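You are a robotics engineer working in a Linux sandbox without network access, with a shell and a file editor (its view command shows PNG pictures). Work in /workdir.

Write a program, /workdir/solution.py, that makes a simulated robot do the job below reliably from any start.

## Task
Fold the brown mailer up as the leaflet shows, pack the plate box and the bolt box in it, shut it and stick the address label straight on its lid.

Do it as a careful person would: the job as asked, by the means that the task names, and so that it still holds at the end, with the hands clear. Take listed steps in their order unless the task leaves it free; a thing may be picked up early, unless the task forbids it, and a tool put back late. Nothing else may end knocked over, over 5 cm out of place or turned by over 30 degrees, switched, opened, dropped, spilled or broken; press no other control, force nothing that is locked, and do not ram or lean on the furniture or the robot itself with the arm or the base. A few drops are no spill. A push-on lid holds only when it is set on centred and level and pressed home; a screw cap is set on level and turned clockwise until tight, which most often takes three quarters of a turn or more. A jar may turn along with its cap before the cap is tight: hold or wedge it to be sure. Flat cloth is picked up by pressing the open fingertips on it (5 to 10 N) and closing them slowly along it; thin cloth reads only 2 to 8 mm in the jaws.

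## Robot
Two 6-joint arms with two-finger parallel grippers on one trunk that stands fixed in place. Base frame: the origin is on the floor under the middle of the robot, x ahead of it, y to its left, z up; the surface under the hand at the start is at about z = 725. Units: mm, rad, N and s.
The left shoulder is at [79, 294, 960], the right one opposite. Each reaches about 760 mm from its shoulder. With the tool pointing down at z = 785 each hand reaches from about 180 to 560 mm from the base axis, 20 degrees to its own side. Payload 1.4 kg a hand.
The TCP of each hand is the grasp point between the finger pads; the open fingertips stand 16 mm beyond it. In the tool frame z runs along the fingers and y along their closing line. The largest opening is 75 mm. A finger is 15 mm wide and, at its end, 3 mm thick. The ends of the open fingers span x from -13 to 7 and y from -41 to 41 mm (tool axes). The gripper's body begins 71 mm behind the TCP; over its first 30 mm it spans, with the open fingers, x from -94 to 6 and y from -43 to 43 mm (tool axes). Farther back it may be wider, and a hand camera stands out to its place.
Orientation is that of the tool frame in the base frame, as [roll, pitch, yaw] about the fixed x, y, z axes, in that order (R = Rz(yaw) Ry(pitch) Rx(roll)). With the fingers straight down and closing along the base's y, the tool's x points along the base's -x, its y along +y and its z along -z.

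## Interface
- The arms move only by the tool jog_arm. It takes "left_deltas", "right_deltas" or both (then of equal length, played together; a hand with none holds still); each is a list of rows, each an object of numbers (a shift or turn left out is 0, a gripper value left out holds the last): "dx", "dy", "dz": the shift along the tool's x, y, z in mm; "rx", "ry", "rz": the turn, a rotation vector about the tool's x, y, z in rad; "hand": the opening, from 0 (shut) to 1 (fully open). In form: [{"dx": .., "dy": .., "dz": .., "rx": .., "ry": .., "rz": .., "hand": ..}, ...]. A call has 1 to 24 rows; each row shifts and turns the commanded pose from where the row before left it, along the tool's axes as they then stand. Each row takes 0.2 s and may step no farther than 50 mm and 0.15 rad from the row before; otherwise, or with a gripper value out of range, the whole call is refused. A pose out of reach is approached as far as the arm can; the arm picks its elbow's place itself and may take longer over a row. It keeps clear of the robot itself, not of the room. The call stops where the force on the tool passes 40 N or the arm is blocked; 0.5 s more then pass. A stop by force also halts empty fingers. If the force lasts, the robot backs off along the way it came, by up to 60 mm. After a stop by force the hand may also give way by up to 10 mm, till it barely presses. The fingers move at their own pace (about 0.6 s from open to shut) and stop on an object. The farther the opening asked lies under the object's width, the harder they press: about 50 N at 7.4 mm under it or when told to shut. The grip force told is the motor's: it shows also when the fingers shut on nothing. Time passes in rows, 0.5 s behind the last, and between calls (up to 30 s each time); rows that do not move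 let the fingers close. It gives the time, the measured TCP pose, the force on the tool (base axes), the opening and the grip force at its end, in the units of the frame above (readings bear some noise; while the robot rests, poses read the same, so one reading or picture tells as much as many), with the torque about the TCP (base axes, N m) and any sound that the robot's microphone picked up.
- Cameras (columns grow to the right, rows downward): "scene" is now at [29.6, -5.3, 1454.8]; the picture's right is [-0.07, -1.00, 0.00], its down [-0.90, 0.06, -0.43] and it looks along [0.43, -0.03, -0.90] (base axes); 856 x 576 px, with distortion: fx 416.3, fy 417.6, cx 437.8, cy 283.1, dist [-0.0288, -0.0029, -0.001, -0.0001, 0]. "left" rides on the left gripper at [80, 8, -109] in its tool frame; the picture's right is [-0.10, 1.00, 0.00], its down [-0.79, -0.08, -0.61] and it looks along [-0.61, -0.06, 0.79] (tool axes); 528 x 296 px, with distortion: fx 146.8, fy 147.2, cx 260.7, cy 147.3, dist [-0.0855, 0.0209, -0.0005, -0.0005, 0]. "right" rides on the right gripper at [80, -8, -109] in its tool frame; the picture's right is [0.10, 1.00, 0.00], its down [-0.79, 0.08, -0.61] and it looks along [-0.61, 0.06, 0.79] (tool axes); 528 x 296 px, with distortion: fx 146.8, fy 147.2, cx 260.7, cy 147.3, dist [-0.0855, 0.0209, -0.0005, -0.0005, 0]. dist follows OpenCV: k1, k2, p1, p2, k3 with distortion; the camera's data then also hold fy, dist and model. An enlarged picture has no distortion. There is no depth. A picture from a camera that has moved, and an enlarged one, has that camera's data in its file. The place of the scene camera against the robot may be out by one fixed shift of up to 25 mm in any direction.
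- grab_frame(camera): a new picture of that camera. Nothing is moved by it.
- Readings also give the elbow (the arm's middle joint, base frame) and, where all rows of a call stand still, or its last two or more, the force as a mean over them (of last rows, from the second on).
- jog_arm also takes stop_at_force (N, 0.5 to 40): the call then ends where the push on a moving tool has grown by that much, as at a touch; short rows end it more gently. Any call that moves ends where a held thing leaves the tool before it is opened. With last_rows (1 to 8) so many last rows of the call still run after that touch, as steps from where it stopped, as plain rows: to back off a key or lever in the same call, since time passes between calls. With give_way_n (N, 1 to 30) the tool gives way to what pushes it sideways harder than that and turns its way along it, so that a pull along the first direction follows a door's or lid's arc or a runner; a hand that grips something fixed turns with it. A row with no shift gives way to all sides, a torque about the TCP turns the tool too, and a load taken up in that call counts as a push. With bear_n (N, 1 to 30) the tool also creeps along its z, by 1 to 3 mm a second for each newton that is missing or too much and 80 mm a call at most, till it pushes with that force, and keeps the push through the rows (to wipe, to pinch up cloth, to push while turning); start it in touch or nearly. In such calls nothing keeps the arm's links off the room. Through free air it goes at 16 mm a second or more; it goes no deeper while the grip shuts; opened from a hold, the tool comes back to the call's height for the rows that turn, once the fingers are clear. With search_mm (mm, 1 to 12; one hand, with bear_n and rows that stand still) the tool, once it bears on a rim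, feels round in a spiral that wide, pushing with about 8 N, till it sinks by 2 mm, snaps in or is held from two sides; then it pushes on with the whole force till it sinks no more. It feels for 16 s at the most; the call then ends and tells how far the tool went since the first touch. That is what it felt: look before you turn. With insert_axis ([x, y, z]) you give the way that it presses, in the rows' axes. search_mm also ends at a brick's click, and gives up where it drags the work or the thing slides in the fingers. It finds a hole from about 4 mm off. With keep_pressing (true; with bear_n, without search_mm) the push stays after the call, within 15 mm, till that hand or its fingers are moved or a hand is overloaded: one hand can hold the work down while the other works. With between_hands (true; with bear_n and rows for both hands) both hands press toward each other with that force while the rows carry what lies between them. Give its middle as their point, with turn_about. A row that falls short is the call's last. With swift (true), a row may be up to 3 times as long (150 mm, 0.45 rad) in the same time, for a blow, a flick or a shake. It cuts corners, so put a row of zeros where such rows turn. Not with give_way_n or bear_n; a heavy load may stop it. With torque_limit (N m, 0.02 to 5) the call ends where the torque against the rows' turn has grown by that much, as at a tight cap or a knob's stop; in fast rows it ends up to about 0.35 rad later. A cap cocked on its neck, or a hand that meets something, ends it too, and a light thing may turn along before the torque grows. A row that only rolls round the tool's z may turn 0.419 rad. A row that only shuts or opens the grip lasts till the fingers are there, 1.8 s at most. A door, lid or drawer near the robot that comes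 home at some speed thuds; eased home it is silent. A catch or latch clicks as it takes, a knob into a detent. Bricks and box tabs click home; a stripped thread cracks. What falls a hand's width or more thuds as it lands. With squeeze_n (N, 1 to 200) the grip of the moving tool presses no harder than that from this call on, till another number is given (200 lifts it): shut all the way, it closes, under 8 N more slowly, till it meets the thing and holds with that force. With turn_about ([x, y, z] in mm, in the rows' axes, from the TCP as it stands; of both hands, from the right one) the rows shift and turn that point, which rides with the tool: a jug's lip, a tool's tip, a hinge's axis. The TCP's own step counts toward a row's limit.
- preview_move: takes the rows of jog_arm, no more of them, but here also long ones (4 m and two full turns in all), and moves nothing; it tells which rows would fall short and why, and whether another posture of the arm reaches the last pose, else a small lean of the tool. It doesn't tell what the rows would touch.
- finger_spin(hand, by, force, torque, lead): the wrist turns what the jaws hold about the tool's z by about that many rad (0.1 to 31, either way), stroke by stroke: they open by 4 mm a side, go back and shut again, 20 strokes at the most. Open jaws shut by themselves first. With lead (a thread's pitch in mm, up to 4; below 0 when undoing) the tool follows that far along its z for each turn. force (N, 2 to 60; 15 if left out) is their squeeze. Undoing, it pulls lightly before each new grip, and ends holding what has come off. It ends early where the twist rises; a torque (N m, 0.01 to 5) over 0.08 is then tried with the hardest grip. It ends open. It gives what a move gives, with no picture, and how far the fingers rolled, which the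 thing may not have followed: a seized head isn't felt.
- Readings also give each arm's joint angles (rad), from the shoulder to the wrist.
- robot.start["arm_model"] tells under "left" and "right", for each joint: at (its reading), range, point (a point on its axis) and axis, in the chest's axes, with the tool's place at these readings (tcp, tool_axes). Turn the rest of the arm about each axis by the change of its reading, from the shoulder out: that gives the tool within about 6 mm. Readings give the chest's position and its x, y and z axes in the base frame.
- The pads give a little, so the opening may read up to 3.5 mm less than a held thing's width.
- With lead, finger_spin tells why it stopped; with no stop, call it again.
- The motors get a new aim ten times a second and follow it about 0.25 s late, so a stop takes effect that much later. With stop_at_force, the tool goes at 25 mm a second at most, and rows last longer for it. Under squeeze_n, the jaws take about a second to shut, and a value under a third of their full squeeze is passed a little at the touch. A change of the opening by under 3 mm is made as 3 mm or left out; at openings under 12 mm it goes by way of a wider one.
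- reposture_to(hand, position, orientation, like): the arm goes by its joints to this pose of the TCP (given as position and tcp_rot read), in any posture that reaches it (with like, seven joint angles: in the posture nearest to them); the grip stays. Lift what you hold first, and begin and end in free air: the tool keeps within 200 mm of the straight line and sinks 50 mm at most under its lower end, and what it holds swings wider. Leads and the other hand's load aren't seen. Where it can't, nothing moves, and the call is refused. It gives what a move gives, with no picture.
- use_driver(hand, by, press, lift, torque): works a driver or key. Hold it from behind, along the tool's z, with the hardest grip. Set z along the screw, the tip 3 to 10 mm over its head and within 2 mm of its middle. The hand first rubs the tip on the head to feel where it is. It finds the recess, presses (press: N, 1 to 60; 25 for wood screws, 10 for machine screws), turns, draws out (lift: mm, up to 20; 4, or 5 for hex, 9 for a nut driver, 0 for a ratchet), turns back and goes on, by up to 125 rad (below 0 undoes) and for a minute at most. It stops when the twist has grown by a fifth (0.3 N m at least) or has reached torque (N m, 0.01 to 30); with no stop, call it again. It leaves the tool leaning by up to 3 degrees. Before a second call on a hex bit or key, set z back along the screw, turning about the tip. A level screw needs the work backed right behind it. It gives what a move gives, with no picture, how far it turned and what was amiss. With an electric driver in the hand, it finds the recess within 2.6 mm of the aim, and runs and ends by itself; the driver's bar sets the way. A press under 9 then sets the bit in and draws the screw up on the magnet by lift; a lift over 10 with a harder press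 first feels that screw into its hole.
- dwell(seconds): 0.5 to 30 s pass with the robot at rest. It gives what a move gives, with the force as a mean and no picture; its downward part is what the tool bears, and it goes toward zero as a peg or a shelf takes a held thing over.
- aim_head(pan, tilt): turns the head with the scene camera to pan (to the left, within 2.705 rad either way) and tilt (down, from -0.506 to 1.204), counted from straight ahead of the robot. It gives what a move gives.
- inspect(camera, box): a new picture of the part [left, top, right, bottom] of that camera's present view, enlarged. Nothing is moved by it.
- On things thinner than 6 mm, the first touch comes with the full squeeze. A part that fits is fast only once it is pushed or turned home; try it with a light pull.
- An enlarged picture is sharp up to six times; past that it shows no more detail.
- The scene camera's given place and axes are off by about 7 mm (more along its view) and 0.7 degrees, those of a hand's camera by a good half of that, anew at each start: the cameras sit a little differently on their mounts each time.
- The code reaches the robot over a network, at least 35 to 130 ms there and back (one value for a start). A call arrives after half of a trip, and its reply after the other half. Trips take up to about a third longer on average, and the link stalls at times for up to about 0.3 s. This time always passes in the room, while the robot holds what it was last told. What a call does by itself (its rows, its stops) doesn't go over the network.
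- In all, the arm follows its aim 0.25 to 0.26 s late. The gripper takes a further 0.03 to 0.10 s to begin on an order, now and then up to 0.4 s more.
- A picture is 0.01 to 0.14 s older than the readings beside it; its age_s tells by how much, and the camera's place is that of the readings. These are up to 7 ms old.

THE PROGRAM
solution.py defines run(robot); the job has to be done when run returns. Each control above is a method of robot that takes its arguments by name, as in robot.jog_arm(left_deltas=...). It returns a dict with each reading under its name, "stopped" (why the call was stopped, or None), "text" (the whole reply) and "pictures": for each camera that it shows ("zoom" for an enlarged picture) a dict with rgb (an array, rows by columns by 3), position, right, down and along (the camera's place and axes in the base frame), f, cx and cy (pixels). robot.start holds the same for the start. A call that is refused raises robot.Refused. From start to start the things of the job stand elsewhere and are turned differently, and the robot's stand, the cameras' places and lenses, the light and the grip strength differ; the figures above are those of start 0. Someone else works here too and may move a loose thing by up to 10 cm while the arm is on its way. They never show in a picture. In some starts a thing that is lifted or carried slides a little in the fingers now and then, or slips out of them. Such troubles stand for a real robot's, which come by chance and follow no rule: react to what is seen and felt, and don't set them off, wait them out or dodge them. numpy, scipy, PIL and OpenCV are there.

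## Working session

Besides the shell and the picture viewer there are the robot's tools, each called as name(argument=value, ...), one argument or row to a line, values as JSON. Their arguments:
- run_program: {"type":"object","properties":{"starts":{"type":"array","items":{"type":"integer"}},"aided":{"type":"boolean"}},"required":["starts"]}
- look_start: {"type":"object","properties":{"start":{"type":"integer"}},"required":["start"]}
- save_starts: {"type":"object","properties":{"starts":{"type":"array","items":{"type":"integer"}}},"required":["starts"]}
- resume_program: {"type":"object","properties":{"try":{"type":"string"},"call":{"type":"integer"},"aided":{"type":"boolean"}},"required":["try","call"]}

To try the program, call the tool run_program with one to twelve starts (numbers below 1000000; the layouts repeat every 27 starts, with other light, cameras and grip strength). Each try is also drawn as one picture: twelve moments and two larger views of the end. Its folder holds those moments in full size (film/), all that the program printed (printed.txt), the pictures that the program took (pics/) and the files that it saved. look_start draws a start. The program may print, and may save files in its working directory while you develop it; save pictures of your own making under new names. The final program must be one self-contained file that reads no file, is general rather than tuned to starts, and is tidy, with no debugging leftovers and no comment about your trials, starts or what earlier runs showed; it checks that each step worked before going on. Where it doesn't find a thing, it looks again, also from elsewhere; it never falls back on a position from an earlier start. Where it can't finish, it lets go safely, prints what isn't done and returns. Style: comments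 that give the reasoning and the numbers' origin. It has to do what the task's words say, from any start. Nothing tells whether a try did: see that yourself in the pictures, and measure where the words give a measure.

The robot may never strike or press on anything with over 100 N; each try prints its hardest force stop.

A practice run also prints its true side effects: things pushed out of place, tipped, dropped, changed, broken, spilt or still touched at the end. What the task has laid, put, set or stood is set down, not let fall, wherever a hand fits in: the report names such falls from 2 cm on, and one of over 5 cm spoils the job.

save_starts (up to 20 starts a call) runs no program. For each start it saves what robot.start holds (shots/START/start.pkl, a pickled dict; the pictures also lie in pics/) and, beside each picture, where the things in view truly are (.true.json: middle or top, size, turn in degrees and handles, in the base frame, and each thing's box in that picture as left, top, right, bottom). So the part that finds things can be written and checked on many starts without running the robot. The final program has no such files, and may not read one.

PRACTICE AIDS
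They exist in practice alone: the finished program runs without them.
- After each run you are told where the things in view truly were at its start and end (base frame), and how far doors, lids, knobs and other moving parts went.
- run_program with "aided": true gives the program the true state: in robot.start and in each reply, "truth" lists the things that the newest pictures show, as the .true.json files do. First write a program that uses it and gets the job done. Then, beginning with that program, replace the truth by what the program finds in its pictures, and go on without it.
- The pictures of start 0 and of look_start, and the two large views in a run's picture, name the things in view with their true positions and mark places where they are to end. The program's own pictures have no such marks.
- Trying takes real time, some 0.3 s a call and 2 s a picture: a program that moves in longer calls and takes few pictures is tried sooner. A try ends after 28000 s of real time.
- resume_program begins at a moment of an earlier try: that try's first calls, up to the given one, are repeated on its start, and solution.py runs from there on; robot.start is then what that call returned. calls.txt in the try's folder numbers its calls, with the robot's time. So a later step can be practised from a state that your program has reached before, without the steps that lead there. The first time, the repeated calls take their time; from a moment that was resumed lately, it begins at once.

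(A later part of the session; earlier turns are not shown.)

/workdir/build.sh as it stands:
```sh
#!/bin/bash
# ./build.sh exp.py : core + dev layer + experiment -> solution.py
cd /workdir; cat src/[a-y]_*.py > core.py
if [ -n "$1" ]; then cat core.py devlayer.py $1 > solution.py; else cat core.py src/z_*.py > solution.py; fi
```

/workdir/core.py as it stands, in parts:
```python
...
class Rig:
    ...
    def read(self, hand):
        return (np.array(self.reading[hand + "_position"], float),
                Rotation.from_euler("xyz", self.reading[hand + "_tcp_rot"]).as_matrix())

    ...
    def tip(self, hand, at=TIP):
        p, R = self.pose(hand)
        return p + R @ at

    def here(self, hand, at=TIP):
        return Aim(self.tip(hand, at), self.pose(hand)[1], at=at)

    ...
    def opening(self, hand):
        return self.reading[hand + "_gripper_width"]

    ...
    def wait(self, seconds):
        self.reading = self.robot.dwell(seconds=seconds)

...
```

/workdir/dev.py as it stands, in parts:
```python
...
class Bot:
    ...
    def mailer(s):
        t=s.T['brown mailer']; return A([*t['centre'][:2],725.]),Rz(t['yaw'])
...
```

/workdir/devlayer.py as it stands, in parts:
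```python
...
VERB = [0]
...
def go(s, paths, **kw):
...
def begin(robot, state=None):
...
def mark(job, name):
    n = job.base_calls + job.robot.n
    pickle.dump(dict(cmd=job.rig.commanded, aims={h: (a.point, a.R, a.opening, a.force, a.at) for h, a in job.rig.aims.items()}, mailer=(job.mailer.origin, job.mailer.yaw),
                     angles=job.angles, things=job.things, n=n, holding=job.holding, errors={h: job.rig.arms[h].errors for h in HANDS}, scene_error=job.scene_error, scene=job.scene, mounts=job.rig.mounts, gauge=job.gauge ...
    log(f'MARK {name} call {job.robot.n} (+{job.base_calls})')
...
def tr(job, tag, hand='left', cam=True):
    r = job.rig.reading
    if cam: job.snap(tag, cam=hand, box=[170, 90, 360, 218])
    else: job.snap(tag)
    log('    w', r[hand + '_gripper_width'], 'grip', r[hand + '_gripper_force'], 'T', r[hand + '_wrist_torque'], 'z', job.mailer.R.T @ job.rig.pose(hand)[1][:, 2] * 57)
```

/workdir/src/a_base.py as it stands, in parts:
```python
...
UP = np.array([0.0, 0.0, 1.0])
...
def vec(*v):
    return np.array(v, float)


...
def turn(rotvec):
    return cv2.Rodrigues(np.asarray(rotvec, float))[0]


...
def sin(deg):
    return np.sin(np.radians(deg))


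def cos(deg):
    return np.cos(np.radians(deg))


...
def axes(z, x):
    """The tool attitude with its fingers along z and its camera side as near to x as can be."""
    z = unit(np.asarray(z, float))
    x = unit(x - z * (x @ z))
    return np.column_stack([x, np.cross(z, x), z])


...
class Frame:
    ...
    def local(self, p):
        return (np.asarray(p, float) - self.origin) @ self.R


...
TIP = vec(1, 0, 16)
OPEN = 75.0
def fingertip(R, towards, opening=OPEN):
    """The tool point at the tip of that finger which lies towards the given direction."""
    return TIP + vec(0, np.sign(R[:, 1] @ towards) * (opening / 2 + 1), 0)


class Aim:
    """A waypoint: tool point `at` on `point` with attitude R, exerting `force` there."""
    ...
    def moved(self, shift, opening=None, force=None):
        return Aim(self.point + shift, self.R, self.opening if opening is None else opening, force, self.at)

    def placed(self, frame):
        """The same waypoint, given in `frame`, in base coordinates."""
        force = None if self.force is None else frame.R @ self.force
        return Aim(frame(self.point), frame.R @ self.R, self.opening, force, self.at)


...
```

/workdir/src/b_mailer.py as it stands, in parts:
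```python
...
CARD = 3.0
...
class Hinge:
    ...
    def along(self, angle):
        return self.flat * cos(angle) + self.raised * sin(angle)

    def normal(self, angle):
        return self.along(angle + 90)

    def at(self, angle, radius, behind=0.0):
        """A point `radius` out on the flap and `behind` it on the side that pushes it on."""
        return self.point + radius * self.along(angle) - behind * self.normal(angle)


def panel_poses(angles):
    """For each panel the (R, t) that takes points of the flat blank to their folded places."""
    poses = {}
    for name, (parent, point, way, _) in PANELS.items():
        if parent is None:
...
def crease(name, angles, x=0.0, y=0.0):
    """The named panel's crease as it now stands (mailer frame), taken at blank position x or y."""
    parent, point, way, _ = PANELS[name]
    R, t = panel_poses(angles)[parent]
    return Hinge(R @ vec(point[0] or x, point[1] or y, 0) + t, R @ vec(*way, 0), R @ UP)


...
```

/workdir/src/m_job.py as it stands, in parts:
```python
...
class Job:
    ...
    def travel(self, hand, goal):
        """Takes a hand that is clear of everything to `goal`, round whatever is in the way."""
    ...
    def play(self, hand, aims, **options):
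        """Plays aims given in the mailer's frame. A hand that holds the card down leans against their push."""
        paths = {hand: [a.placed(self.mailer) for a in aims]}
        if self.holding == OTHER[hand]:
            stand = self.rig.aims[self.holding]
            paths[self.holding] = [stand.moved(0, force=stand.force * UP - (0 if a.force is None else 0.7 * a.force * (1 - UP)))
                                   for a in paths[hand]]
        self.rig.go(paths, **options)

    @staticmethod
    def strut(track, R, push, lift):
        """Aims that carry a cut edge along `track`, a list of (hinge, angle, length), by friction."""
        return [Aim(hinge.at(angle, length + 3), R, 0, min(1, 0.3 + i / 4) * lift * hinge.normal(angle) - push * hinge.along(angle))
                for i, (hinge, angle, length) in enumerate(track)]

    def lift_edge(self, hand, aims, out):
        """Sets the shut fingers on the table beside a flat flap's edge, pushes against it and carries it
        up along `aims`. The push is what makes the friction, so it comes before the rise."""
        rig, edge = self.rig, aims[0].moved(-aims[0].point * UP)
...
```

```bash
cd /workdir; cat exp.py devlayer.py dry.py last.sh
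```

```text
def squeeze(job, h='left', x=-40, P=15, N=30):
    rig = job.rig
    R = lambda t: pointing(90, t, 180)
    inner = lambda w: fingertip(R(0), vec(0, 1, 0), w)
    a = Aim(vec(x, -54, CARD), R(2.3), OPEN, at=inner(75))
    job.travel(h, a.moved(25 * UP).placed(job.mailer))
    mid = Aim(a.tcp + a.R @ TIP, a.R, OPEN)
    job.play(h, [mid.moved(6 * UP)], step=8)
    miss = (mid.point - job.mailer.local(rig.tip(h))) * (1 - UP)
    job.play(h, [mid.moved(miss + 3 * UP), mid.moved(miss), mid.moved(miss, force=-10 * UP)], step=8); tr(job, 'pressed')
    for k in range(2):
        rig.go({h: rig.here(h, inner(48)).moved(0, force=-N * UP)}, step=8)
    tr(job, 'balance')
    s = rig.aims[h]
    rig.go({h: [s.moved(0, 0, s.force)] * 3}, squeeze_n=P); tr(job, 'squeezed')
    w = rig.opening(h)
    b = rig.here(h, inner(w))
    for t in (0, 3, 6, 10, 15, 22, 28):
        rig.go({h: Aim(b.point, turn(job.mailer.R @ vec(-np.radians(t), 0, 0)) @ b.R, 0, -N * UP, inner(w))}, swing=0.06); tr(job, f'roll {t}')
    rig.go({h: [rig.aims[h].moved(0, OPEN), Aim(b.point + 80 * UP, b.R, OPEN, None, b.at)]}, squeeze_n=200)
def run(robot):
    job = begin(robot); true_things(job); rig = job.rig
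    for h in HANDS: job.travel(h, job.home(h))
    job.find_blank()
    if not Job.dry: job.calibrate()
    job.look(); mark(job, 'calibrated'); VERB[0] = 1
    squeeze(job)
    job.travel('left', job.home('left')); job.look(front=20)

# ================= development layer =================
import os, sys, json, pickle
sys.path.insert(0, '/workdir')
import dev
from dev import log
np.set_printoptions(precision=0, suppress=True, linewidth=200)
Job.dry = 'DRY' in os.environ
TRUTH = {}
SHORT = {'front wall': 'front', 'back wall': 'back', 'outer wall': 'outer', 'wall top': 'top', 'inner wall': 'inner', 'lid wing': 'wing', 'tuck flap': 'tuck'}
def pname(n):
    n = n.replace('brown mailer ', '')
    for a, b in SHORT.items(): n = n.replace(a, b)
    return n
def sname(n): return pname(n).replace('left ', 'L').replace('right ', 'R').replace('front ear', 'fe').replace('back ear', 'be')
class Counted:
    def __init__(s, robot): s._r = robot; s.n = 0; s.start = robot.start; s.Refused = robot.Refused; s.take(robot.start)
    def take(s, r):
        for t in r.get('truth') or []: TRUTH[t['name']] = t
        if r.get('truth'): LAST[0] = r['truth']
    def __getattr__(s, k):
        f = getattr(s._r, k)
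        def g(*a, **kw):
            r = f(*a, **kw); s.n += 1; s.take(r); return r
        return g
VERB = [0]
_jog = Rig.jog
def jog(s, **kw):
    _jog(s, **kw); r = s.reading
    extra = [l for l in r['text'].split('\n') if l and not l.startswith(('left_', 'right_', 'chest', 'time', 'head', 'left joints', 'right joints'))]
    if extra: log(f"{r['time_s']:.0f}s", *[e[:200] for e in extra])
Rig.jog = jog
_go = Rig.go
def go(s, paths, **kw):
    ln = sys._getframe(1); ln = ln.f_back if ln.f_code.co_name in ('play', 'touch') else ln
    where = f"{ln.f_code.co_name}:{ln.f_lineno}"
    if Job.dry:
        for h, path in paths.items():
            path = path if isinstance(path, list) else [path]
            m = s.margin(h, *stack(path)).min()
            cm = [s.arms[h].command(a) for a in path]
            mc = s.margin(h, np.array([c[0] for c in cm]), np.array([c[1] for c in cm])).min()
            g = min(gap(arm_balls(s.arms[h], *c, a.opening or 0), arm_balls(s.arms[OTHER[h]], *s.commanded[OTHER[h]], s.opening(OTHER[h]))) for a, c in zip(path, cm)) if h == list(paths)[0] else 99
            if min(m, mc) < 0.08 or g < 15: log('WARN', where, h, f'margin {m:.2f} cmd {mc:.2f} gap {g:.0f}')
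    _go(s, paths, **kw)
    if VERB[0]:
        log(f"{s.reading['time_s']:.0f}s {where}", *[f"{h[0]} e{JOB.mailer.R.T @ (s.tip(h, s.aims[h].at) - s.aims[h].point)} F{JOB.mailer.R.T @ s.force(h)} w{s.opening(h):.0f}" for h in paths])
Rig.go = go
def note(s, *t): log('  ', *t)
Job.note = note
STRIP = []
def addstrip(rgb, tag):
    im = cv2.resize(np.ascontiguousarray(rgb[:, :, ::-1]), (480, 323), interpolation=cv2.INTER_AREA)
    im = (255 * (im / 255.) ** 0.7).astype('uint8'); cv2.putText(im, f'{len(STRIP)} {tag}', (5, 22), 0, 0.7, (0, 255, 255), 2); STRIP.append(im)
    k = (len(STRIP) - 1) // 12 * 12; L = STRIP[k:]; L = L + [im * 0] * (-len(L) % 4)
    cv2.imwrite(f'strip{k // 12}.jpg', np.vstack([np.hstack(L[i:i + 4]) for i in range(0, len(L), 4)]))
def snap(s, tag='', at=(0, 0, 50), half=120, cam='scene', box=None):
    if s.dry: return
    if cam == 'scene':
        if not hasattr(s, '_scene'): s._scene = s.robot.grab_frame(camera='scene')['pictures']['scene']
        u, v = dev.project(s._scene, s.mailer(*at))[0]; hv = half * 576 / 856
        u = np.clip(u, half, 856 - half); v = np.clip(v, hv, 575 - hv); box = [u - half, v - hv, u + half, v + hv]
    r = s.robot.inspect(camera=cam, box=[int(b) for b in box]) if box is not None else s.robot.grab_frame(camera=cam)
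    addstrip(r['pictures']['zoom' if box is not None else cam]['rgb'], tag); tr = r.get('truth') or []
    log(f"SNAP {len(STRIP) - 1} {s.rig.reading['time_s']:.0f}s {tag}:", *sorted(f"{sname(t['name'])}={t['now']:.0f}" for t in tr if 'now' in t and abs(t['now']) > 1.5),
        *[f"| {t['centre']} yaw {t['yaw']:.0f} tilt {t['tilt']}" for t in tr if t['name'] == 'brown mailer'])
Job.snap = snap
def block(centre, yaw, size):
    g = np.meshgrid(*[np.linspace(-a / 2, a / 2, int(a / 12) + 2) for a in size])
    return Frame(centre, yaw)(np.stack(g, -1).reshape(-1, 3))
def true_look(s, fresh=True):
    if s.dry and s.mailer is not None: return
    if fresh and not s.dry: s.robot.grab_frame(camera='scene')
    t = TRUTH['brown mailer']; s.mailer = Frame([*t['centre'][:2], 725.], t['yaw'])
    for k in ('plate box', 'bolt box'):
        if k in TRUTH: t = TRUTH[k]; s.things[k] = block(t['centre'], t['yaw'], t['size'])
    if 'address label' in TRUTH and 'feeder' not in s.things:
        t = TRUTH['address label']; f = Frame([*t['centre'][:2], 762], t['yaw'])
        s.things['feeder'] = np.vstack([block(f(0, 46, 0), f.yaw, (120, 118, 75)), block(f(0, 0, 38), f.yaw, (90, 75, 1))])
    for n, t in TRUTH.items():
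        if 'now' in t: s.angles[pname(n)] = t['now']
def shift(job, hand, spot, goal, n=8):
    a = job.mailer
    job.slide(hand, spot, [Frame(a.origin + (goal.origin - a.origin) * t, a.yaw + wrap(goal.yaw - a.yaw) * t) for t in np.linspace(0, 1, n)[1:]])
def begin(robot, state=None):
    global JOB
    robot = Counted(robot); robot.start = dict(robot.start)
    if 'arm_model' not in robot.start: robot.start['arm_model'] = pickle.load(open('/workdir/shots/0/start.pkl', 'rb'))['arm_model']
    if 'scene' not in robot.start.get('pictures', {}) or 'left' not in robot.start['pictures']: robot.start['pictures'] = pickle.load(open('/workdir/shots/0/start.pkl', 'rb'))['pictures']
    JOB = job = Job(robot); job.base_calls = 0; job.gauge = None
    if state:
        d = pickle.load(open(state, 'rb'))
        job.rig.commanded = d['cmd']; job.rig.aims = {h: Aim(*a) for h, a in d['aims'].items()}; job.mailer = Frame(*d['mailer']); job.angles = d['angles']; job.things = d['things']; job.base_calls = d['n']; job.holding = d.get('holding')
        for h, e in d.get('errors', {}).items(): job.rig.arms[h].errors = e
        job.scene_error = d.get('scene_error', job.scene_error); job.scene = d.get('scene', job.scene); job.rig.mounts = d.get('mounts', job.rig.mounts); job.gauge = d.get('gauge')
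        for k, v in d['truth'].items(): TRUTH.setdefault(k, v)
        if Job.dry: robot._r.set(d['cmd'], d['open'])
    return job
def mark(job, name):
    n = job.base_calls + job.robot.n
    pickle.dump(dict(cmd=job.rig.commanded, aims={h: (a.point, a.R, a.opening, a.force, a.at) for h, a in job.rig.aims.items()}, mailer=(job.mailer.origin, job.mailer.yaw),
                     angles=job.angles, things=job.things, n=n, holding=job.holding, errors={h: job.rig.arms[h].errors for h in HANDS}, scene_error=job.scene_error, scene=job.scene, mounts=job.rig.mounts, gauge=job.gauge, truth=TRUTH, open={h: job.rig.opening(h) for h in HANDS}), open(f'{name}.pkl', 'wb'))
    log(f'MARK {name} call {job.robot.n} (+{job.base_calls})')
def overlay(job, view, card, tag=''):
    im = np.ascontiguousarray(view.rgb.astype('uint8')); k = 960 / im.shape[1]; im = cv2.resize(im, None, fx=k, fy=k, interpolation=cv2.INTER_CUBIC)
    keep, points, pixels, normals, on = card.rim(view)
    for p, o in zip(pixels, on): cv2.circle(im, tuple(np.round(((p + .5) * k - .5) * 8).astype(int)), 12, (0, 0, 255) if o else (255, 0, 0), -1, cv2.LINE_AA, 3)
    addstrip(im, tag)
def shown(job, views, card):
    if SHOW[0]:
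        for v in views: overlay(job, v, card, 'look')
    log('      true', *sorted(f"{sname(t['name'])}={t['now']:.0f}" for t in LAST[0] if 'now' in t and abs(t['now']) > 1.5), *[f"| err {job.mailer.origin[:2] - t['centre'][:2]} {wrap(job.mailer.yaw - t['yaw']):.1f} at {t['centre']}" for t in LAST[0] if t['name'] == 'brown mailer'])
SHOW = [1]; LAST = [[]]
Job.shown = shown
_look = Job.look
Job.look = lambda s, *a, **k: 1.0 if s.dry else _look(s, *a, **k)
def true_things(job):
    m, a = job.mailer, dict(job.angles); job.mailer = None; true_look(job, False)
    if m is not None: job.mailer, job.angles = m, a
def tr(job, tag, hand='left', cam=True):
    r = job.rig.reading
    if cam: job.snap(tag, cam=hand, box=[170, 90, 360, 218])
    else: job.snap(tag)
    log('    w', r[hand + '_gripper_width'], 'grip', r[hand + '_gripper_force'], 'T', r[hand + '_wrist_torque'], 'z', job.mailer.R.T @ job.rig.pose(hand)[1][:, 2] * 57)
import sys,glob,runpy,os,time
sys.path.insert(0,'/workdir')
from dev import *
class Fake:
    class Refused(Exception): pass
    def __init__(s,n):
        s.start=pickle.load(open(f'/workdir/shots/{n}/start.pkl','rb'))
        T={t['name']:t for f in glob.glob(f'/workdir/shots/{n}/pics/*.true.json') for t in json.load(open(f))['things']}
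        s.start['truth']=list(T.values()); s.r=dict(s.start); s.r.pop('truth')
        s.c={h:pose(s.r,h) for h in('left','right')}; s.n=0; s.r['text']=''; s.rows=0
    def set(s,c,w):
        s.c=dict(c)
        for h in w: s.r[h+'_gripper_width']=w[h]
    def jog_arm(s,**kw):
        s.n+=1
        for h in s.c:
            for i,w in enumerate(kw.get(h+'_deltas',[])):
                p,R=s.c[h]; d=A([w.get(a,0) for a in('dx','dy','dz')]); v=A([w.get(a,0) for a in('rx','ry','rz')])
                assert np.linalg.norm(d)<=50 and np.linalg.norm(v)<=.15
                s.c[h]=p+R@d,R@rot(v); s.r['time_s']+=.2
                if 'hand' in w: s.r[h+'_gripper_width']=75*w['hand']
            p=s.c[h][0].copy(); s.r[h+'_position']=list(p); s.r[h+'_tcp_rot']=list(Ro.from_matrix(s.c[h][1]).as_euler('xyz'))
        s.r['time_s']+=.6
        return dict(s.r)
    def grab_frame(s,camera): return dict(pictures=s.start['pictures'])
    def inspect(s,camera,box): return dict(s.r,pictures={'zoom':s.start['pictures'][camera]})
    def dwell(s,seconds): s.r['time_s']+=seconds; return dict(s.r)
    def aim_head(s,**k): return dict(s.r)
os.makedirs('/workdir/tmp/dry',exist_ok=True); os.chdir('/workdir/tmp/dry'); os.system('rm -f *'); os.environ['DRY']='1'
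f=Fake(int(sys.argv[1])); t=time.time()
try: runpy.run_path('/workdir/solution.py')['run'](f); print('dry ok',f.n,'calls',round(f.r['time_s']),'s; cpu',round(time.time()-t,1))
finally: os.system("grep -E '%s' log.txt"%(sys.argv[2] if len(sys.argv)>2 else 'WARN|holder|attempt [0-9][0-9]'))
#!/bin/bash
d=$(ls -dt /workdir/runs/*/ | head -1); echo $d; cut -c1-${W:-260} $d/log.txt | tail -${1:-100}; for f in $d/strip*.jpg; do [ -f $f ] && cp $f /workdir/tmp/; done; true
```

```bash
cd /workdir; cat src/d_see.py; cat dev.py | head -60
```

```text
# ---------------------------------------------------------------- pictures

class View:
    """A picture with its camera. `balls` are the parts of the robot that may hide things in it."""

    def __init__(self, picture, balls, error=(np.eye(3), np.zeros(3))):
        rgb = cv2.GaussianBlur(picture["rgb"].astype(np.float32), (0, 0), 0.7)
        total = rgb.sum(-1) + 30
        # Card differs from table and robot by its warm hue, in shadows too; its faces differ by light.
        self.rgb, self.warm, self.light = rgb, (rgb[..., 0] - rgb[..., 2]) / total, np.log(total)
        self.size = vec(rgb.shape[1], rgb.shape[0])
        u, _, v = np.linalg.svd(np.column_stack([picture[k] for k in ("right", "down", "along")]))
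        self.told = np.array(picture["position"], float), u @ v
        self.eye, self.R, self.balls = error[0] @ self.told[0] + error[1], error[0] @ self.told[1], balls
        self.focal, self.centre = vec(picture["f"], picture.get("fy", picture["f"])), vec(picture["cx"], picture["cy"])
        self.dist = np.array(picture.get("dist", np.zeros(5)), float)

    def project(self, points):
        p = (points - self.eye) @ self.R
        x, y = np.moveaxis(p[..., :2] / np.maximum(p[..., 2:], 1e-3), -1, 0)
        k1, k2, p1, p2, k3 = self.dist
        r2 = x * x + y * y
        g = 1 + np.minimum(r2, 6) * (k1 + np.minimum(r2, 6) * k2)
        bent = np.stack([x * g + 2 * p1 * x * y + p2 * (r2 + 2 * x * x), y * g + p1 * (r2 + 2 * y * y) + 2 * p2 * x * y], -1)
        return np.clip(self.centre + self.focal * bent, -9999, 9999)

    def rays(self, pixels):
        seen = (np.asarray(pixels, float).reshape(-1, 1, 2) - self.centre) / self.focal
        flat = cv2.undistortPointsIter(seen, np.eye(3), self.dist, None, None, (3, 30, 1e-6)).reshape(-1, 2)
        return unit(np.c_[flat, np.ones(len(flat))] @ self.R.T)

    def on_level(self, pixels, z):
        rays = self.rays(pixels)
        return self.eye + rays * ((z - self.eye[2]) / rays[:, 2:])

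    def sample(self, image, pixels):
        """The image's values at pixels of shape (rows, columns, 2)."""
        return cv2.remap(image, pixels.astype(np.float32), None, cv2.INTER_LINEAR, borderMode=cv2.BORDER_REPLICATE)

    def shows(self, points, margin=4):
        """Which points lie in the picture, with no part of the robot before them."""
        pixels, sight = self.project(points), points - self.eye
        inside = ((pixels > 4) & (pixels < self.size - 5)).all(-1) & (sight @ self.R[:, 2] > 15)
        centres, radii = self.balls[0] - self.eye, self.balls[1] + margin
        far = np.linalg.norm(centres, axis=1) > radii + 12      # the camera's own housing hides nothing
        centres, radii, length = centres[far], radii[far], np.linalg.norm(sight, axis=-1)[:, None]
        along = np.clip(sight @ centres.T / length, 0, length)
        squared = (centres ** 2).sum(1) - 2 * along * (sight @ centres.T / length) + along ** 2
        return inside & (squared > radii ** 2).all(1)

    def move(self, shift, rotation):
        self.eye, self.R = self.eye + shift, turn(rotation) @ self.R

    def error(self):
        """The rigid motion from where the camera was said to be to where it is now taken to be."""
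        Q = self.R @ self.told[1].T
        return Q, self.eye - Q @ self.told[0]

    def gradient(self, points, normals):
        """How the points' pictures move along the picture's `normals` per mm in space."""
        steps = self.project(points[:, None] + 0.1 * np.eye(3)) - self.project(points)[:, None]
        return (steps * normals[:, None]).sum(-1) / 0.1

    def profiles(self, image, pixels, normals, reach):
        """The image's slope across edges, from `reach` pixels inside to as many outside."""
        across = np.arange(-reach - 1, reach + 2)[:, None] * normals[:, None]
        along = normals[:, None, ::-1] * (1, -1)
        values = sum(self.sample(image, pixels[:, None] + across + k * along) for k in (-1.5, 0, 1.5)) / 3
        return values[:, 2:] - values[:, :-2]


def peaks(strength, reach):
    """The place (pixels from the middle) and height of the best peak in each row, near ones preferred."""
    offsets = np.arange(-reach, reach + 1)
    top = np.zeros_like(strength)
    top[:, 1:-1] = strength[:, 1:-1] * (strength[:, 1:-1] >= np.maximum(strength[:, :-2], strength[:, 2:]))
    best = np.clip((np.minimum(top, 4) * np.exp(-0.7 * (offsets / reach) ** 2)).argmax(1), 1, 2 * reach - 1)
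    a, b, c = (strength[np.arange(len(best)), best + k] for k in (-1, 0, 1))
    return offsets[best] + np.clip(0.5 * (c - a) / np.maximum(2 * b - a - c, 1e-6), -1, 1), top[np.arange(len(best)), best]


# ---------------------------------------------------------------- seeing the mailer

NAMES = list(PANELS)
CREASES = NAMES[1:]


def _outlines(pitch=5):
    """Points along every panel's outline: panel, place, outward direction; and the panels as a map."""
    rows, chart = [], np.zeros((len(NAMES), 900, 1000), np.uint8)
    for i, name in enumerate(NAMES):
        outline = np.array(PANELS[name][3], float)
        cv2.fillPoly(chart[i], [np.round((outline + (250, 135)) * 2).astype(np.int32)], 1)
        sense = np.sign(cv2.contourArea(outline.astype(np.float32), True))
        for a, b in zip(outline, np.roll(outline, -1, 0)):
            count = int(np.linalg.norm(b - a) / pitch) + 1
            out = sense * unit(b - a)[::-1] * (1, -1)
            rows += [(i, *(a + (b - a) * (k + 0.5) / count), 0, *out, 0) for k in range(count)]
    rows = np.array(rows)
    return rows[:, 0].astype(int), rows[:, 1:4], rows[:, 4:], chart


RIM_PANEL, RIM_POINT, RIM_OUT, CHART = _outlines()
# CARRIES[i, j]: turning crease j moves panel i.
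CARRIES = np.zeros((len(NAMES), len(NAMES)), bool)
for _i, _name in enumerate(NAMES[1:], 1):
    CARRIES[_i] = CARRIES[NAMES.index(PANELS[_name][0])] | (np.arange(len(NAMES)) == _i)


class Card:
    """The mailer in a given place and shape, as a camera would see it."""

    def __init__(self, frame, angles):
        poses = panel_poses(angles)
        self.frame, self.angles = frame, angles
        self.R = np.array([frame.R @ poses[name][0] for name in NAMES])
        self.t = np.array([frame(poses[name][1]) for name in NAMES])

    def cast(self, eye, rays):
        """Distances along the rays to every panel (inf for a miss), as rays by panels."""
        origin = np.einsum("pji,pj->pi", self.R, eye - self.t)
        way = np.einsum("pji,nj->npi", self.R, rays)
        distance = -origin[:, 2] / (way[..., 2] + 1e-12)
        cell = np.clip((origin[:, :2] + way[..., :2] * distance[..., None] + (250, 135)) * 2 + 0.5, 0, (999, 899)).astype(int)
        hit = CHART[np.arange(len(NAMES)), cell[..., 1], cell[..., 0]] * (distance > 0)
        return np.where(hit, distance, np.inf)

    def rim(self, view):
        """The outline points that show as edges: their numbers, places, pixels and outward normals
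        in the picture, and whether other card lies behind them."""
        R = self.R[RIM_PANEL]
        points = np.einsum("nij,nj->ni", R, RIM_POINT) + self.t[RIM_PANEL]
        out, face = np.einsum("nij,nj->ni", R, RIM_OUT), R[..., 2]
        rays = unit(points - view.eye)
        aside = unit(np.cross(rays, np.cross(face, out)) + 1e-9)
        aside *= np.sign((aside * out).sum(1, keepdims=True))
        # Of the card's two faces, the one that reaches farther out makes the outline.
        points = points + CARD / 2 * np.sign((aside * face).sum(1, keepdims=True)) * face
        length = np.linalg.norm(points - view.eye, axis=1)
        keep = np.flatnonzero(view.shows(points) & (np.abs((rays * face).sum(1)) > 0.08))
        points, aside, length, panel = points[keep], aside[keep], length[keep], RIM_PANEL[keep]
        inside = self.cast(view.eye, unit(points - 2.5 * aside - view.eye))
        inside[np.arange(len(keep)), panel] = np.inf
        outside = self.cast(view.eye, unit(points + 3 * aside - view.eye))
        behind, depth = outside.argmin(1), outside.min(1)
        flush = (np.abs(depth - length) < 12) & (np.abs((self.R[behind, :, 2] * face[keep]).sum(1)) > 0.9)
        good = (inside.min(1) > length - 5) & (depth > length - 8) & ~flush & ((behind != panel) | np.isinf(depth))
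        keep, points, aside = keep[good], points[good], aside[good]
        pixels = view.project(points)
        along = unit(view.project(points + np.cross(face, out)[keep]) - pixels + 1e-9)
        normals = along[:, ::-1] * (1, -1)
        normals *= np.sign(((view.project(points + aside) - pixels) * normals).sum(1, keepdims=True))
        return keep, points, pixels, normals, np.isfinite(depth[good])

    def edges(self, view, reach):
        """The rim, and for each of its points how edge-like the picture is along its normal (1: just so)."""
        keep, points, pixels, normals, on_card = self.rim(view)
        if not len(keep):
            return keep, points, normals, np.zeros((0, 2 * reach + 1))
        # Across a card's edge the hue falls by about 0.08 within two pixels, the light changes by 10 % or more.
        hue = -view.profiles(view.warm, pixels, normals, reach) / 0.025
        light = np.abs(view.profiles(view.light, pixels, normals, reach)) / 0.05
        return keep, points, normals, np.where(on_card[:, None], np.minimum(light, 2 + 0.1 * light), hue)

    def motion(self, keep, points):
        """How the points move with x, y, yaw and each crease angle (mm per mm or degree)."""
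        axis = np.array([self.R[i] @ vec(PANELS[n][2][1], -PANELS[n][2][0], 0) for i, n in enumerate(CREASES, 1)])
        pivot = np.array([self.R[i] @ vec(*PANELS[n][1], 0) + self.t[i] for i, n in enumerate(CREASES, 1)])
        folds = np.cross(axis, points[:, None] - pivot) * CARRIES[RIM_PANEL[keep], 1:, None]
        spin = np.cross(UP, points - self.frame.origin)[:, None]
        return np.concatenate([np.tile(np.eye(3)[:2], (len(keep), 1, 1)), np.radians(spin), np.radians(folds)], 1)


def fit_card(views, card, slack, reaches=(16, 12, 8, 5, 4, 3, 3)):
    """Fits place and shape of the card, and the cameras' poses, to the edges in the views.
    `slack` gives how uncertain each is: "place" and "camera" as (mm, degrees), creases in degrees.
    Returns the card, the share of its outline that was found, and the remaining covariance."""
    mm, deg = slack.get("place", (0, 0))
    prior = [mm, mm, deg] + [slack.get(name, 0) for name in CREASES]
    own = len(prior)
    prior = np.array(prior + list(np.repeat(slack.get("camera", (0, 0)), 3)) * len(views), float) + 1e-4
    moved = np.zeros(len(prior))
    for reach in reaches:
        rows, errors, found = [], [], []
        for i, view in enumerate(views):
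            keep, points, normals, strength = card.edges(view, reach)
            offset, height = peaks(strength, reach)
            slope = view.gradient(points, normals)
            row = np.zeros((len(keep), len(prior)))
            row[:, :own] = (card.motion(keep, points) * slope[:, None]).sum(-1)
            row[:, own + 6 * i:own + 6 * i + 6] = np.c_[-slope, np.radians(np.cross(slope, points - view.eye))]
            # The outline is known to about 1 mm, and its picture to half a pixel.
            noise = np.hypot(0.5, np.linalg.norm(slope, axis=1))
            rows.append((row / noise[:, None])[height > 1])
            errors.append((offset / noise)[height > 1])
            found.append((height > 1) & (np.abs(offset) < 1.5 * noise))
        rows, errors, step = np.vstack(rows), np.concatenate(errors), np.zeros(len(prior))
        for scale in np.linspace(max(reach / 2, 1), max(reach / 6, 0.8), 4):
            # Neighbouring points err together, so four of them count as one.
            weight = 0.25 / (1 + ((errors - rows @ step) / scale) ** 2) ** 2
            normal = (rows.T * weight) @ rows + np.diag(prior ** -2.0)
            step = np.linalg.solve(normal, (rows.T * weight) @ errors - moved / prior ** 2)
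        moved += step
        frame = Frame(card.frame.origin + vec(*step[:2], 0), card.frame.yaw + step[2])
        card = Card(frame, {n: card.angles.get(n, 0.0) + d for n, d in zip(CREASES, step[3:])})
        for view, part in zip(views, step[own:].reshape(-1, 6)):
            view.move(part[:3], np.radians(part[3:]))
    found = np.concatenate(found)
    return card, found.sum() / (len(found) + 10), np.linalg.inv(normal)


class Map:
    """A view redrawn as if from straight above, for things at height z; rows run along x, columns along y."""

    LOW, HIGH = vec(140, -700), vec(900, 800)

    def __init__(self, view, z, cell):
        self.cell, self.z = cell, z
        x, y = np.meshgrid(*[np.arange(a, b, cell) for a, b in zip(self.LOW, self.HIGH)], indexing="ij")
        self.points = np.stack([x, y, 0 * x + z], -1)
        pixels = view.project(self.points)
        self.rgb, self.warm = view.sample(view.rgb, pixels), view.sample(view.warm, pixels)
        self.seen = view.shows(self.points.reshape(-1, 3)).reshape(x.shape)
        # Most of what lies before the robot is bare table, which gives the camera's colour cast.
        middle = self.seen & (x > 320) & (x < 680) & (np.abs(y) < 550)
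        self.table_warm = np.percentile(self.warm[middle], 35)
        self.table_rgb = np.median(self.rgb[middle & (np.abs(self.warm - self.table_warm) < 0.02)], 0)


def locate_card(view, angles, z):
    """Searches the whole table for the card in the given shape, by its brown outline."""
    chart = Map(view, z + CARD, 4)
    warm = chart.warm - chart.table_warm
    brown = (np.clip(warm / 0.03 - 2, -1, 1) * chart.seen * (warm < 0.25)).astype(np.float32)
    best, half = (-np.inf,), 100
    for yaw in range(-180, 180, 4):
        points = Frame(vec(400, 0, z), yaw)(card_points(angles))
        shadow = view.on_level(view.project(points), z + CARD)[:, :2] - (400, 0)
        mask = np.zeros((2 * half + 1,) * 2, np.uint8)
        mask[tuple(np.clip(np.round(shadow / chart.cell).astype(int) + half, 0, 2 * half).T)] = 1
        mask = cv2.morphologyEx(mask, cv2.MORPH_CLOSE, np.ones((6, 6)))
        kernel = 2.0 * mask - cv2.dilate(mask, np.ones((13, 13)))
        score = cv2.filter2D(brown, -1, kernel.astype(np.float32), borderType=cv2.BORDER_CONSTANT) / np.abs(kernel).sum()
        cell = np.unravel_index(score.argmax(), score.shape)
        if score[cell] > best[0]:
            best = score[cell], Frame(chart.points[cell] - CARD * UP, yaw)
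    return best


class Calibration:
    """Finds the errors of both arms' readings from hand pictures of the flat blank. The blank's own place
    is part of the answer, so that hands and scene camera end up in one frame."""

    def __init__(self, rig, frame):
        self.rig, self.first, self.shots = rig, frame, []
        self.slack = np.r_[Arm.SLACK, Arm.SLACK, 15, 15, 1]
        self.found = np.zeros(len(self.slack))

    def frame(self, found=None):
        x, y, yaw = (self.found if found is None else found)[-3:]
        return Frame(self.first.origin + vec(x, y, 0), self.first.yaw + yaw)

    def errors(self, hand, found):
        return found[:-3].reshape(2, -1)[HANDS.index(hand)]

    def add_view(self, hand, view, covariance):
        """Adds a hand picture whose pose has been fitted to the blank."""
        read, eye, R = self.rig.read(hand), self.frame().local(view.eye), self.frame().R.T @ view.R
        # Play in the joints adds about half a millimetre and a fifth of a degree to the picture's own doubt.
        white = np.linalg.inv(np.linalg.cholesky(covariance + np.diag(np.repeat((0.5, 0.2), 3) ** 2)))

        def miss(found):
            (Q, t), frame = self.rig.camera_error(hand, read, self.errors(hand, found)), self.frame(found)
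            return white @ np.r_[frame(eye) - Q @ view.told[0] - t, np.degrees(rotvec(frame.R @ R @ (Q @ view.told[1]).T))]
        return self.add(miss)

    def add_touch(self, hand):
        """Adds that the hand's fingertips now stand on the blank."""
        read = self.rig.read(hand)

        def miss(found):
            p, R = self.rig.arms[hand].true(*read, self.errors(hand, found))
            return vec(((p + R @ TIP)[2] - self.first.origin[2] - CARD) / 0.5)
        return self.add(miss)

    def add(self, miss):
        """Takes in a function that gives a measurement's misses in standard deviations."""
        here = miss(self.found)
        self.shots.append((miss, np.array([miss(self.found + 0.01 * d) - here for d in np.diag(self.slack)]).T / 0.01))
        slopes = np.vstack([slope for _, slope in self.shots])
        for scale in (50, 10, 6, 6):
            misses = [miss(self.found) for miss, _ in self.shots]
            weight = np.concatenate([0 * m + 1 / (1 + m @ m / scale ** 2) for m in misses])
            step = np.linalg.solve((slopes.T * weight) @ slopes + np.eye(len(self.slack)),
                                   (slopes.T * weight) @ np.concatenate(misses) + self.found / self.slack)
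            self.found = self.found - step * self.slack
        for hand in HANDS:
            self.rig.arms[hand].errors = self.errors(hand, self.found)
        return np.array([np.linalg.norm(m) for m in misses])
import numpy as np, cv2, json, os, pickle
from scipy.spatial.transform import Rotation as Ro
np.set_printoptions(precision=1,suppress=True,linewidth=200)
A=np.array
def log(*a):
    with open('log.txt','a') as f: print(*a,file=f)
def unit(v): v=A(v,float); return v/np.linalg.norm(v)
def rot(v): return Ro.from_rotvec(v).as_matrix()
def rv(R): return Ro.from_matrix(R).as_rotvec()
def Rz(d): return rot([0,0,np.radians(d)])
def Rx(d): return rot([np.radians(d),0,0])
def Ry(d): return rot([0,np.radians(d),0])
DOWN=np.diag([-1.,1,-1])
def frame(z,x):
    z=unit(z); x=A(x,float); x=unit(x-z*(x@z)); return np.column_stack([x,np.cross(z,x),z])
def pose(r,h): return A(r[h+'_position']), Ro.from_euler('xyz',r[h+'_tcp_rot']).as_matrix()
J=[0,1,3,4,5,6]
class Kin:
    def __init__(s,m,chest=(0,0,960)):
        s.at=A(m['at'])[J]; s.rng=A(m['range'])[J]; s.pt=A(m['point'])[J]+chest
        s.ax=A([unit(m['axis'][j]) for j in J]); s.p0=A(m['tcp'])+chest
        u,_,v=np.linalg.svd(A(m['tool_axes']).T); s.R0=u@v
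    def chain(s,q):
        R=np.eye(3); t=np.zeros(3); pts=[];axs=[]
        for i in range(6):
            pts.append(R@s.pt[i]+t); axs.append(R@s.ax[i])
            Q=cv2.Rodrigues(s.ax[i]*(q[i]-s.at[i]))[0]
            t=R@(s.pt[i]-Q@s.pt[i])+t; R=R@Q
        return R@s.p0+t,R@s.R0,A(pts),A(axs)
    def fk(s,q): return s.chain(q)[:2]
    def ik(s,p,R,q=None,n=40):
        q=s.at.copy() if q is None else A(q,float)
        for _ in range(n):
            a,B,pts,axs=s.chain(q)
            e=np.r_[(p-a)/200,cv2.Rodrigues(R@B.T)[0].ravel()]
            if e@e<1e-8: break
            Jm=np.vstack([np.cross(axs,a-pts).T/200,axs.T])
            d=np.linalg.solve(Jm.T@Jm+1e-3*np.eye(6),Jm.T@e)
            q=q+d*min(1,0.4/np.abs(d).max())
        m=np.minimum(q-s.rng[:,0],s.rng[:,1]-q)
        return q,(m.min() if e@e<1e-4 else -9),int(m.argmin())+1
def project(c,P):
    P=np.atleast_2d(A(P,float))-c['position']
    z=P@c['along']; x=P@c['right']/z; y=P@c['down']/z
    if 'dist' in c:
        k1,k2,p1,p2,k3=c['dist']; r2=x*x+y*y; g=1+r2*(k1+r2*(k2+r2*k3))
        x,y=x*g+2*p1*x*y+p2*(r2+2*x*x),y*g+p1*(r2+2*y*y)+2*p2*x*y
    return np.column_stack([c['cx']+c['f']*x,c['cy']+c.get('fy',c['f'])*y])
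def rays(c,uv):
    uv=np.atleast_2d(A(uv,float))
    K=A([[c['f'],0,c['cx']],[0,c.get('fy',c['f']),c['cy']],[0,0,1]])
    xy=cv2.undistortPointsIter(uv.reshape(-1,1,2),K,A(c.get('dist',np.zeros(5)),float),None,None,(3,30,1e-6)).reshape(-1,2)
    return xy[:,:1]*c['right']+xy[:,1:]*c['down']+c['along']
def onplane(c,uv,z):
    d=rays(c,uv); return c['position']+d*((z-c['position'][2])/d[:,2:])
def loadpic(path):
    c={k:(A(v) if isinstance(v,list) else v) for k,v in json.load(open(path.replace('.png','.json'))).items()}
    c['rgb']=cv2.imread(path)[:,:,::-1]; return c
SH={'brown mailer ':'','left ':'L','right ':'R','outer wall':'out','inner wall':'in','wall top':'top','front ear':'fe','back ear':'be','lid wing':'wing','front wall':'FRONT','back wall':'BACK'}
def short(n):
```

View /workdir/start0/pics/000_scene.png

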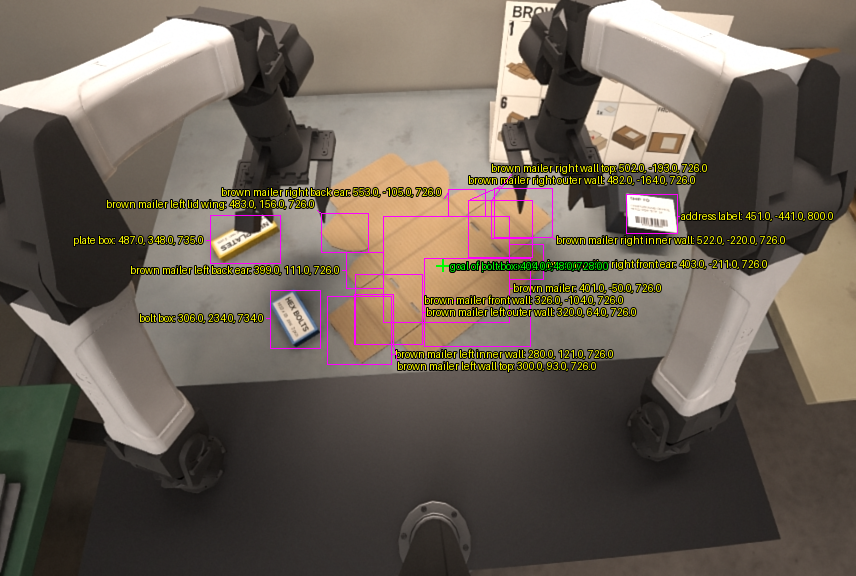

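```bash
cd /workdir; cp src/m_job.py old/m_job_047.py
python3 - <<'E'
s=open('src/m_job.py').read()
i=s.index('    @staticmethod\n    def strut')
open('src/m_job.py','w').write(s[:i].rstrip()+'\n')
s=open('src/b_mailer.py').read()
s=s.replace('''        return self.point + radius * self.along(angle) - behind * self.normal(angle)
''','''        return self.point + radius * self.along(angle) - behind * self.normal(angle)

    def astride(self, angle, side, lean):
        """The attitude of fingers that point down both faces of the flap at `angle`. They lean by `lean`
        towards `side`, a way along the crease; the camera is on the other side."""
        return axes(side * sin(lean) - self.along(angle) * cos(lean), -side)
''')
open('src/b_mailer.py','w').write(s)
s=open('src/a_base.py').read()
s=s.replace('''    """The tool point at the tip of that finger which lies towards the given direction."""
    return TIP + vec(0, np.sign(R[:, 1] @ towards) * (opening / 2 + 1), 0)''','''    """The tool point at the tip of that finger which lies towards the given direction. The tip is
    12 mm wide, so a leaning finger stands on its lower corner."""
    return TIP + vec(-6 * np.clip(R[2, 0] / 0.15, -1, 1), np.sign(R[:, 1] @ towards) * (opening / 2 + 1), 0)''')
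open('src/a_base.py','w').write(s)
E
cat > src/n_fold.py <<'E'

    def pry(self, hand, hinge, side, lean, roll):
        """Raises a flat flap: one fingertip stands just inside its crease, the other squeezes its cut
        edge, and the hand rolls about the first."""
        rig, R = self.rig, hinge.astride(90 - 2.3, side, lean)
        inner = lambda opening: fingertip(R, -hinge.flat, opening)
        stand = Aim(hinge.at(0, -8, -CARD / 2), R, OPEN, at=inner(OPEN))
        self.travel(hand, stand.moved(25 * UP).placed(self.mailer))
        self.play(hand, [stand.moved(6 * UP)], step=8)
        miss = (stand.point - self.mailer.local(rig.tip(hand, stand.at))) * (1 - UP)
        both = Aim(stand.tcp + R @ inner(0) + miss, R, OPEN, at=inner(0))
        self.play(hand, [both.moved(3 * UP), both, both.moved(0, force=-10 * UP)], step=8)
        self.trace("pressed", hand)
        for _ in range(2):
            rig.go({hand: rig.here(hand, inner(48)).moved(0, force=-30 * UP)}, step=8)
        self.trace("balanced", hand)
        rig.go({hand: [rig.aims[hand].moved(0, 0, -30 * UP)] * 3}, squeeze_n=15)
        self.trace("squeezed", hand)
        pivot, axis = rig.here(hand, inner(rig.opening(hand))), self.mailer.R @ np.cross(hinge.flat, hinge.raised)
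        rolled = [Aim(pivot.point, turn(axis * np.radians(a)) @ pivot.R, 0, -30 * UP, pivot.at) for a in np.linspace(0, roll, 12)]
        for k in range(0, 12, 4):
            rig.go({hand: rolled[k:k + 4]}, swing=0.06)
            self.trace("rolled", hand)
        last = rolled[-1]
        rig.go({hand: [last.moved(0, OPEN, last.force)] * 3}, squeeze_n=200)
        self.trace("opened", hand)
        rig.go({hand: [last.moved(0, OPEN), last.moved(25 * UP - 20 * self.mailer.R @ hinge.flat, OPEN)]}, step=12)
        self.trace("off", hand)

    def pinch(self, hand, hinge, rest, angle, side, lean, radius=32, length=62):
        """Forks a flap that rests at `rest` and takes it by its faces, at `angle`."""
        R = hinge.astride(angle, side, lean)
        lower = lambda opening: fingertip(R, -hinge.normal(angle), opening)
        under = lambda r, behind, a=rest, opening=OPEN: Aim(hinge.at(a, r, behind), R, opening, at=lower(opening))
        self.travel(hand, under(length + 14, 6).moved(15 * UP).placed(self.mailer))
        self.play(hand, [under(length + 12, 11), under(length - 10, 10)], step=10)
        self.trace("forked", hand)
        self.play(hand, [under(radius, 4, (rest + angle) / 2)] + [under(radius, 2.5, angle, w) for w in (60, 45, 30, 15, 3)]
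                  + [under(radius, 2.5, angle, 3).moved(0, 0)] * 2, step=10)
        self.trace("pinched", hand)

    def trace(self, tag, hand):
        pass
E
cat >> devlayer.py <<'E'
TRACE = [1]
Job.trace = lambda job, tag, hand: tr(job, tag, hand, TRACE[0] == 2) if TRACE[0] else None
E
cat > exp.py <<'E'
def run(robot):
    job = begin(robot, '/workdir/runs/047_start10/calibrated.pkl'); rig = job.rig; VERB[0] = 1
    h, s = 'left', -1
    hinge, side = crease('front', {}, x=s * 45), vec(-s, 0, 0)
    job.pry(h, hinge, side, 40, 50)
    job.angles['front'] = 25
    job.pinch(h, hinge, 25, 54, side, 40)
    grip = lambda a, f=3: Aim(hinge.at(a, 32), hinge.astride(a, side, 40), 0, -f * UP, at=TIP + vec(6, 0, 0))
    for arc in ((60, 70, 80, 90), (100, 110, 120), (130, 140)):
        job.play(h, [grip(a) for a in arc], swing=0.08); job.trace('turn', h)
    rig.wait(5)
    job.play(h, [grip(a, 0) for a in range(130, 79, -10)], swing=0.08); job.trace('back', h)
    mark(job, 'front')
E
./build.sh exp.py; python3 dry.py 10
```

```text
WARN pry:978 left margin 0.48 cmd -0.14 gap 432
WARN pry:978 left margin -0.18 cmd -0.07 gap 433
WARN pry:980 left margin -0.18 cmd -0.07 gap 433
WARN pry:985 left margin -0.10 cmd 0.07 gap 432
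WARN pry:985 left margin -0.00 cmd 0.77 gap 451
   travel left attempt 119 free -93 need -79
WARN travel:883 left margin -0.17 cmd -0.19 gap 332
WARN pinch:999 left margin -0.17 cmd -0.19 gap 341
WARN pinch:1001 left margin 0.05 cmd 0.03 gap 356
dry ok 18 calls 47 s; cpu 0.2
```

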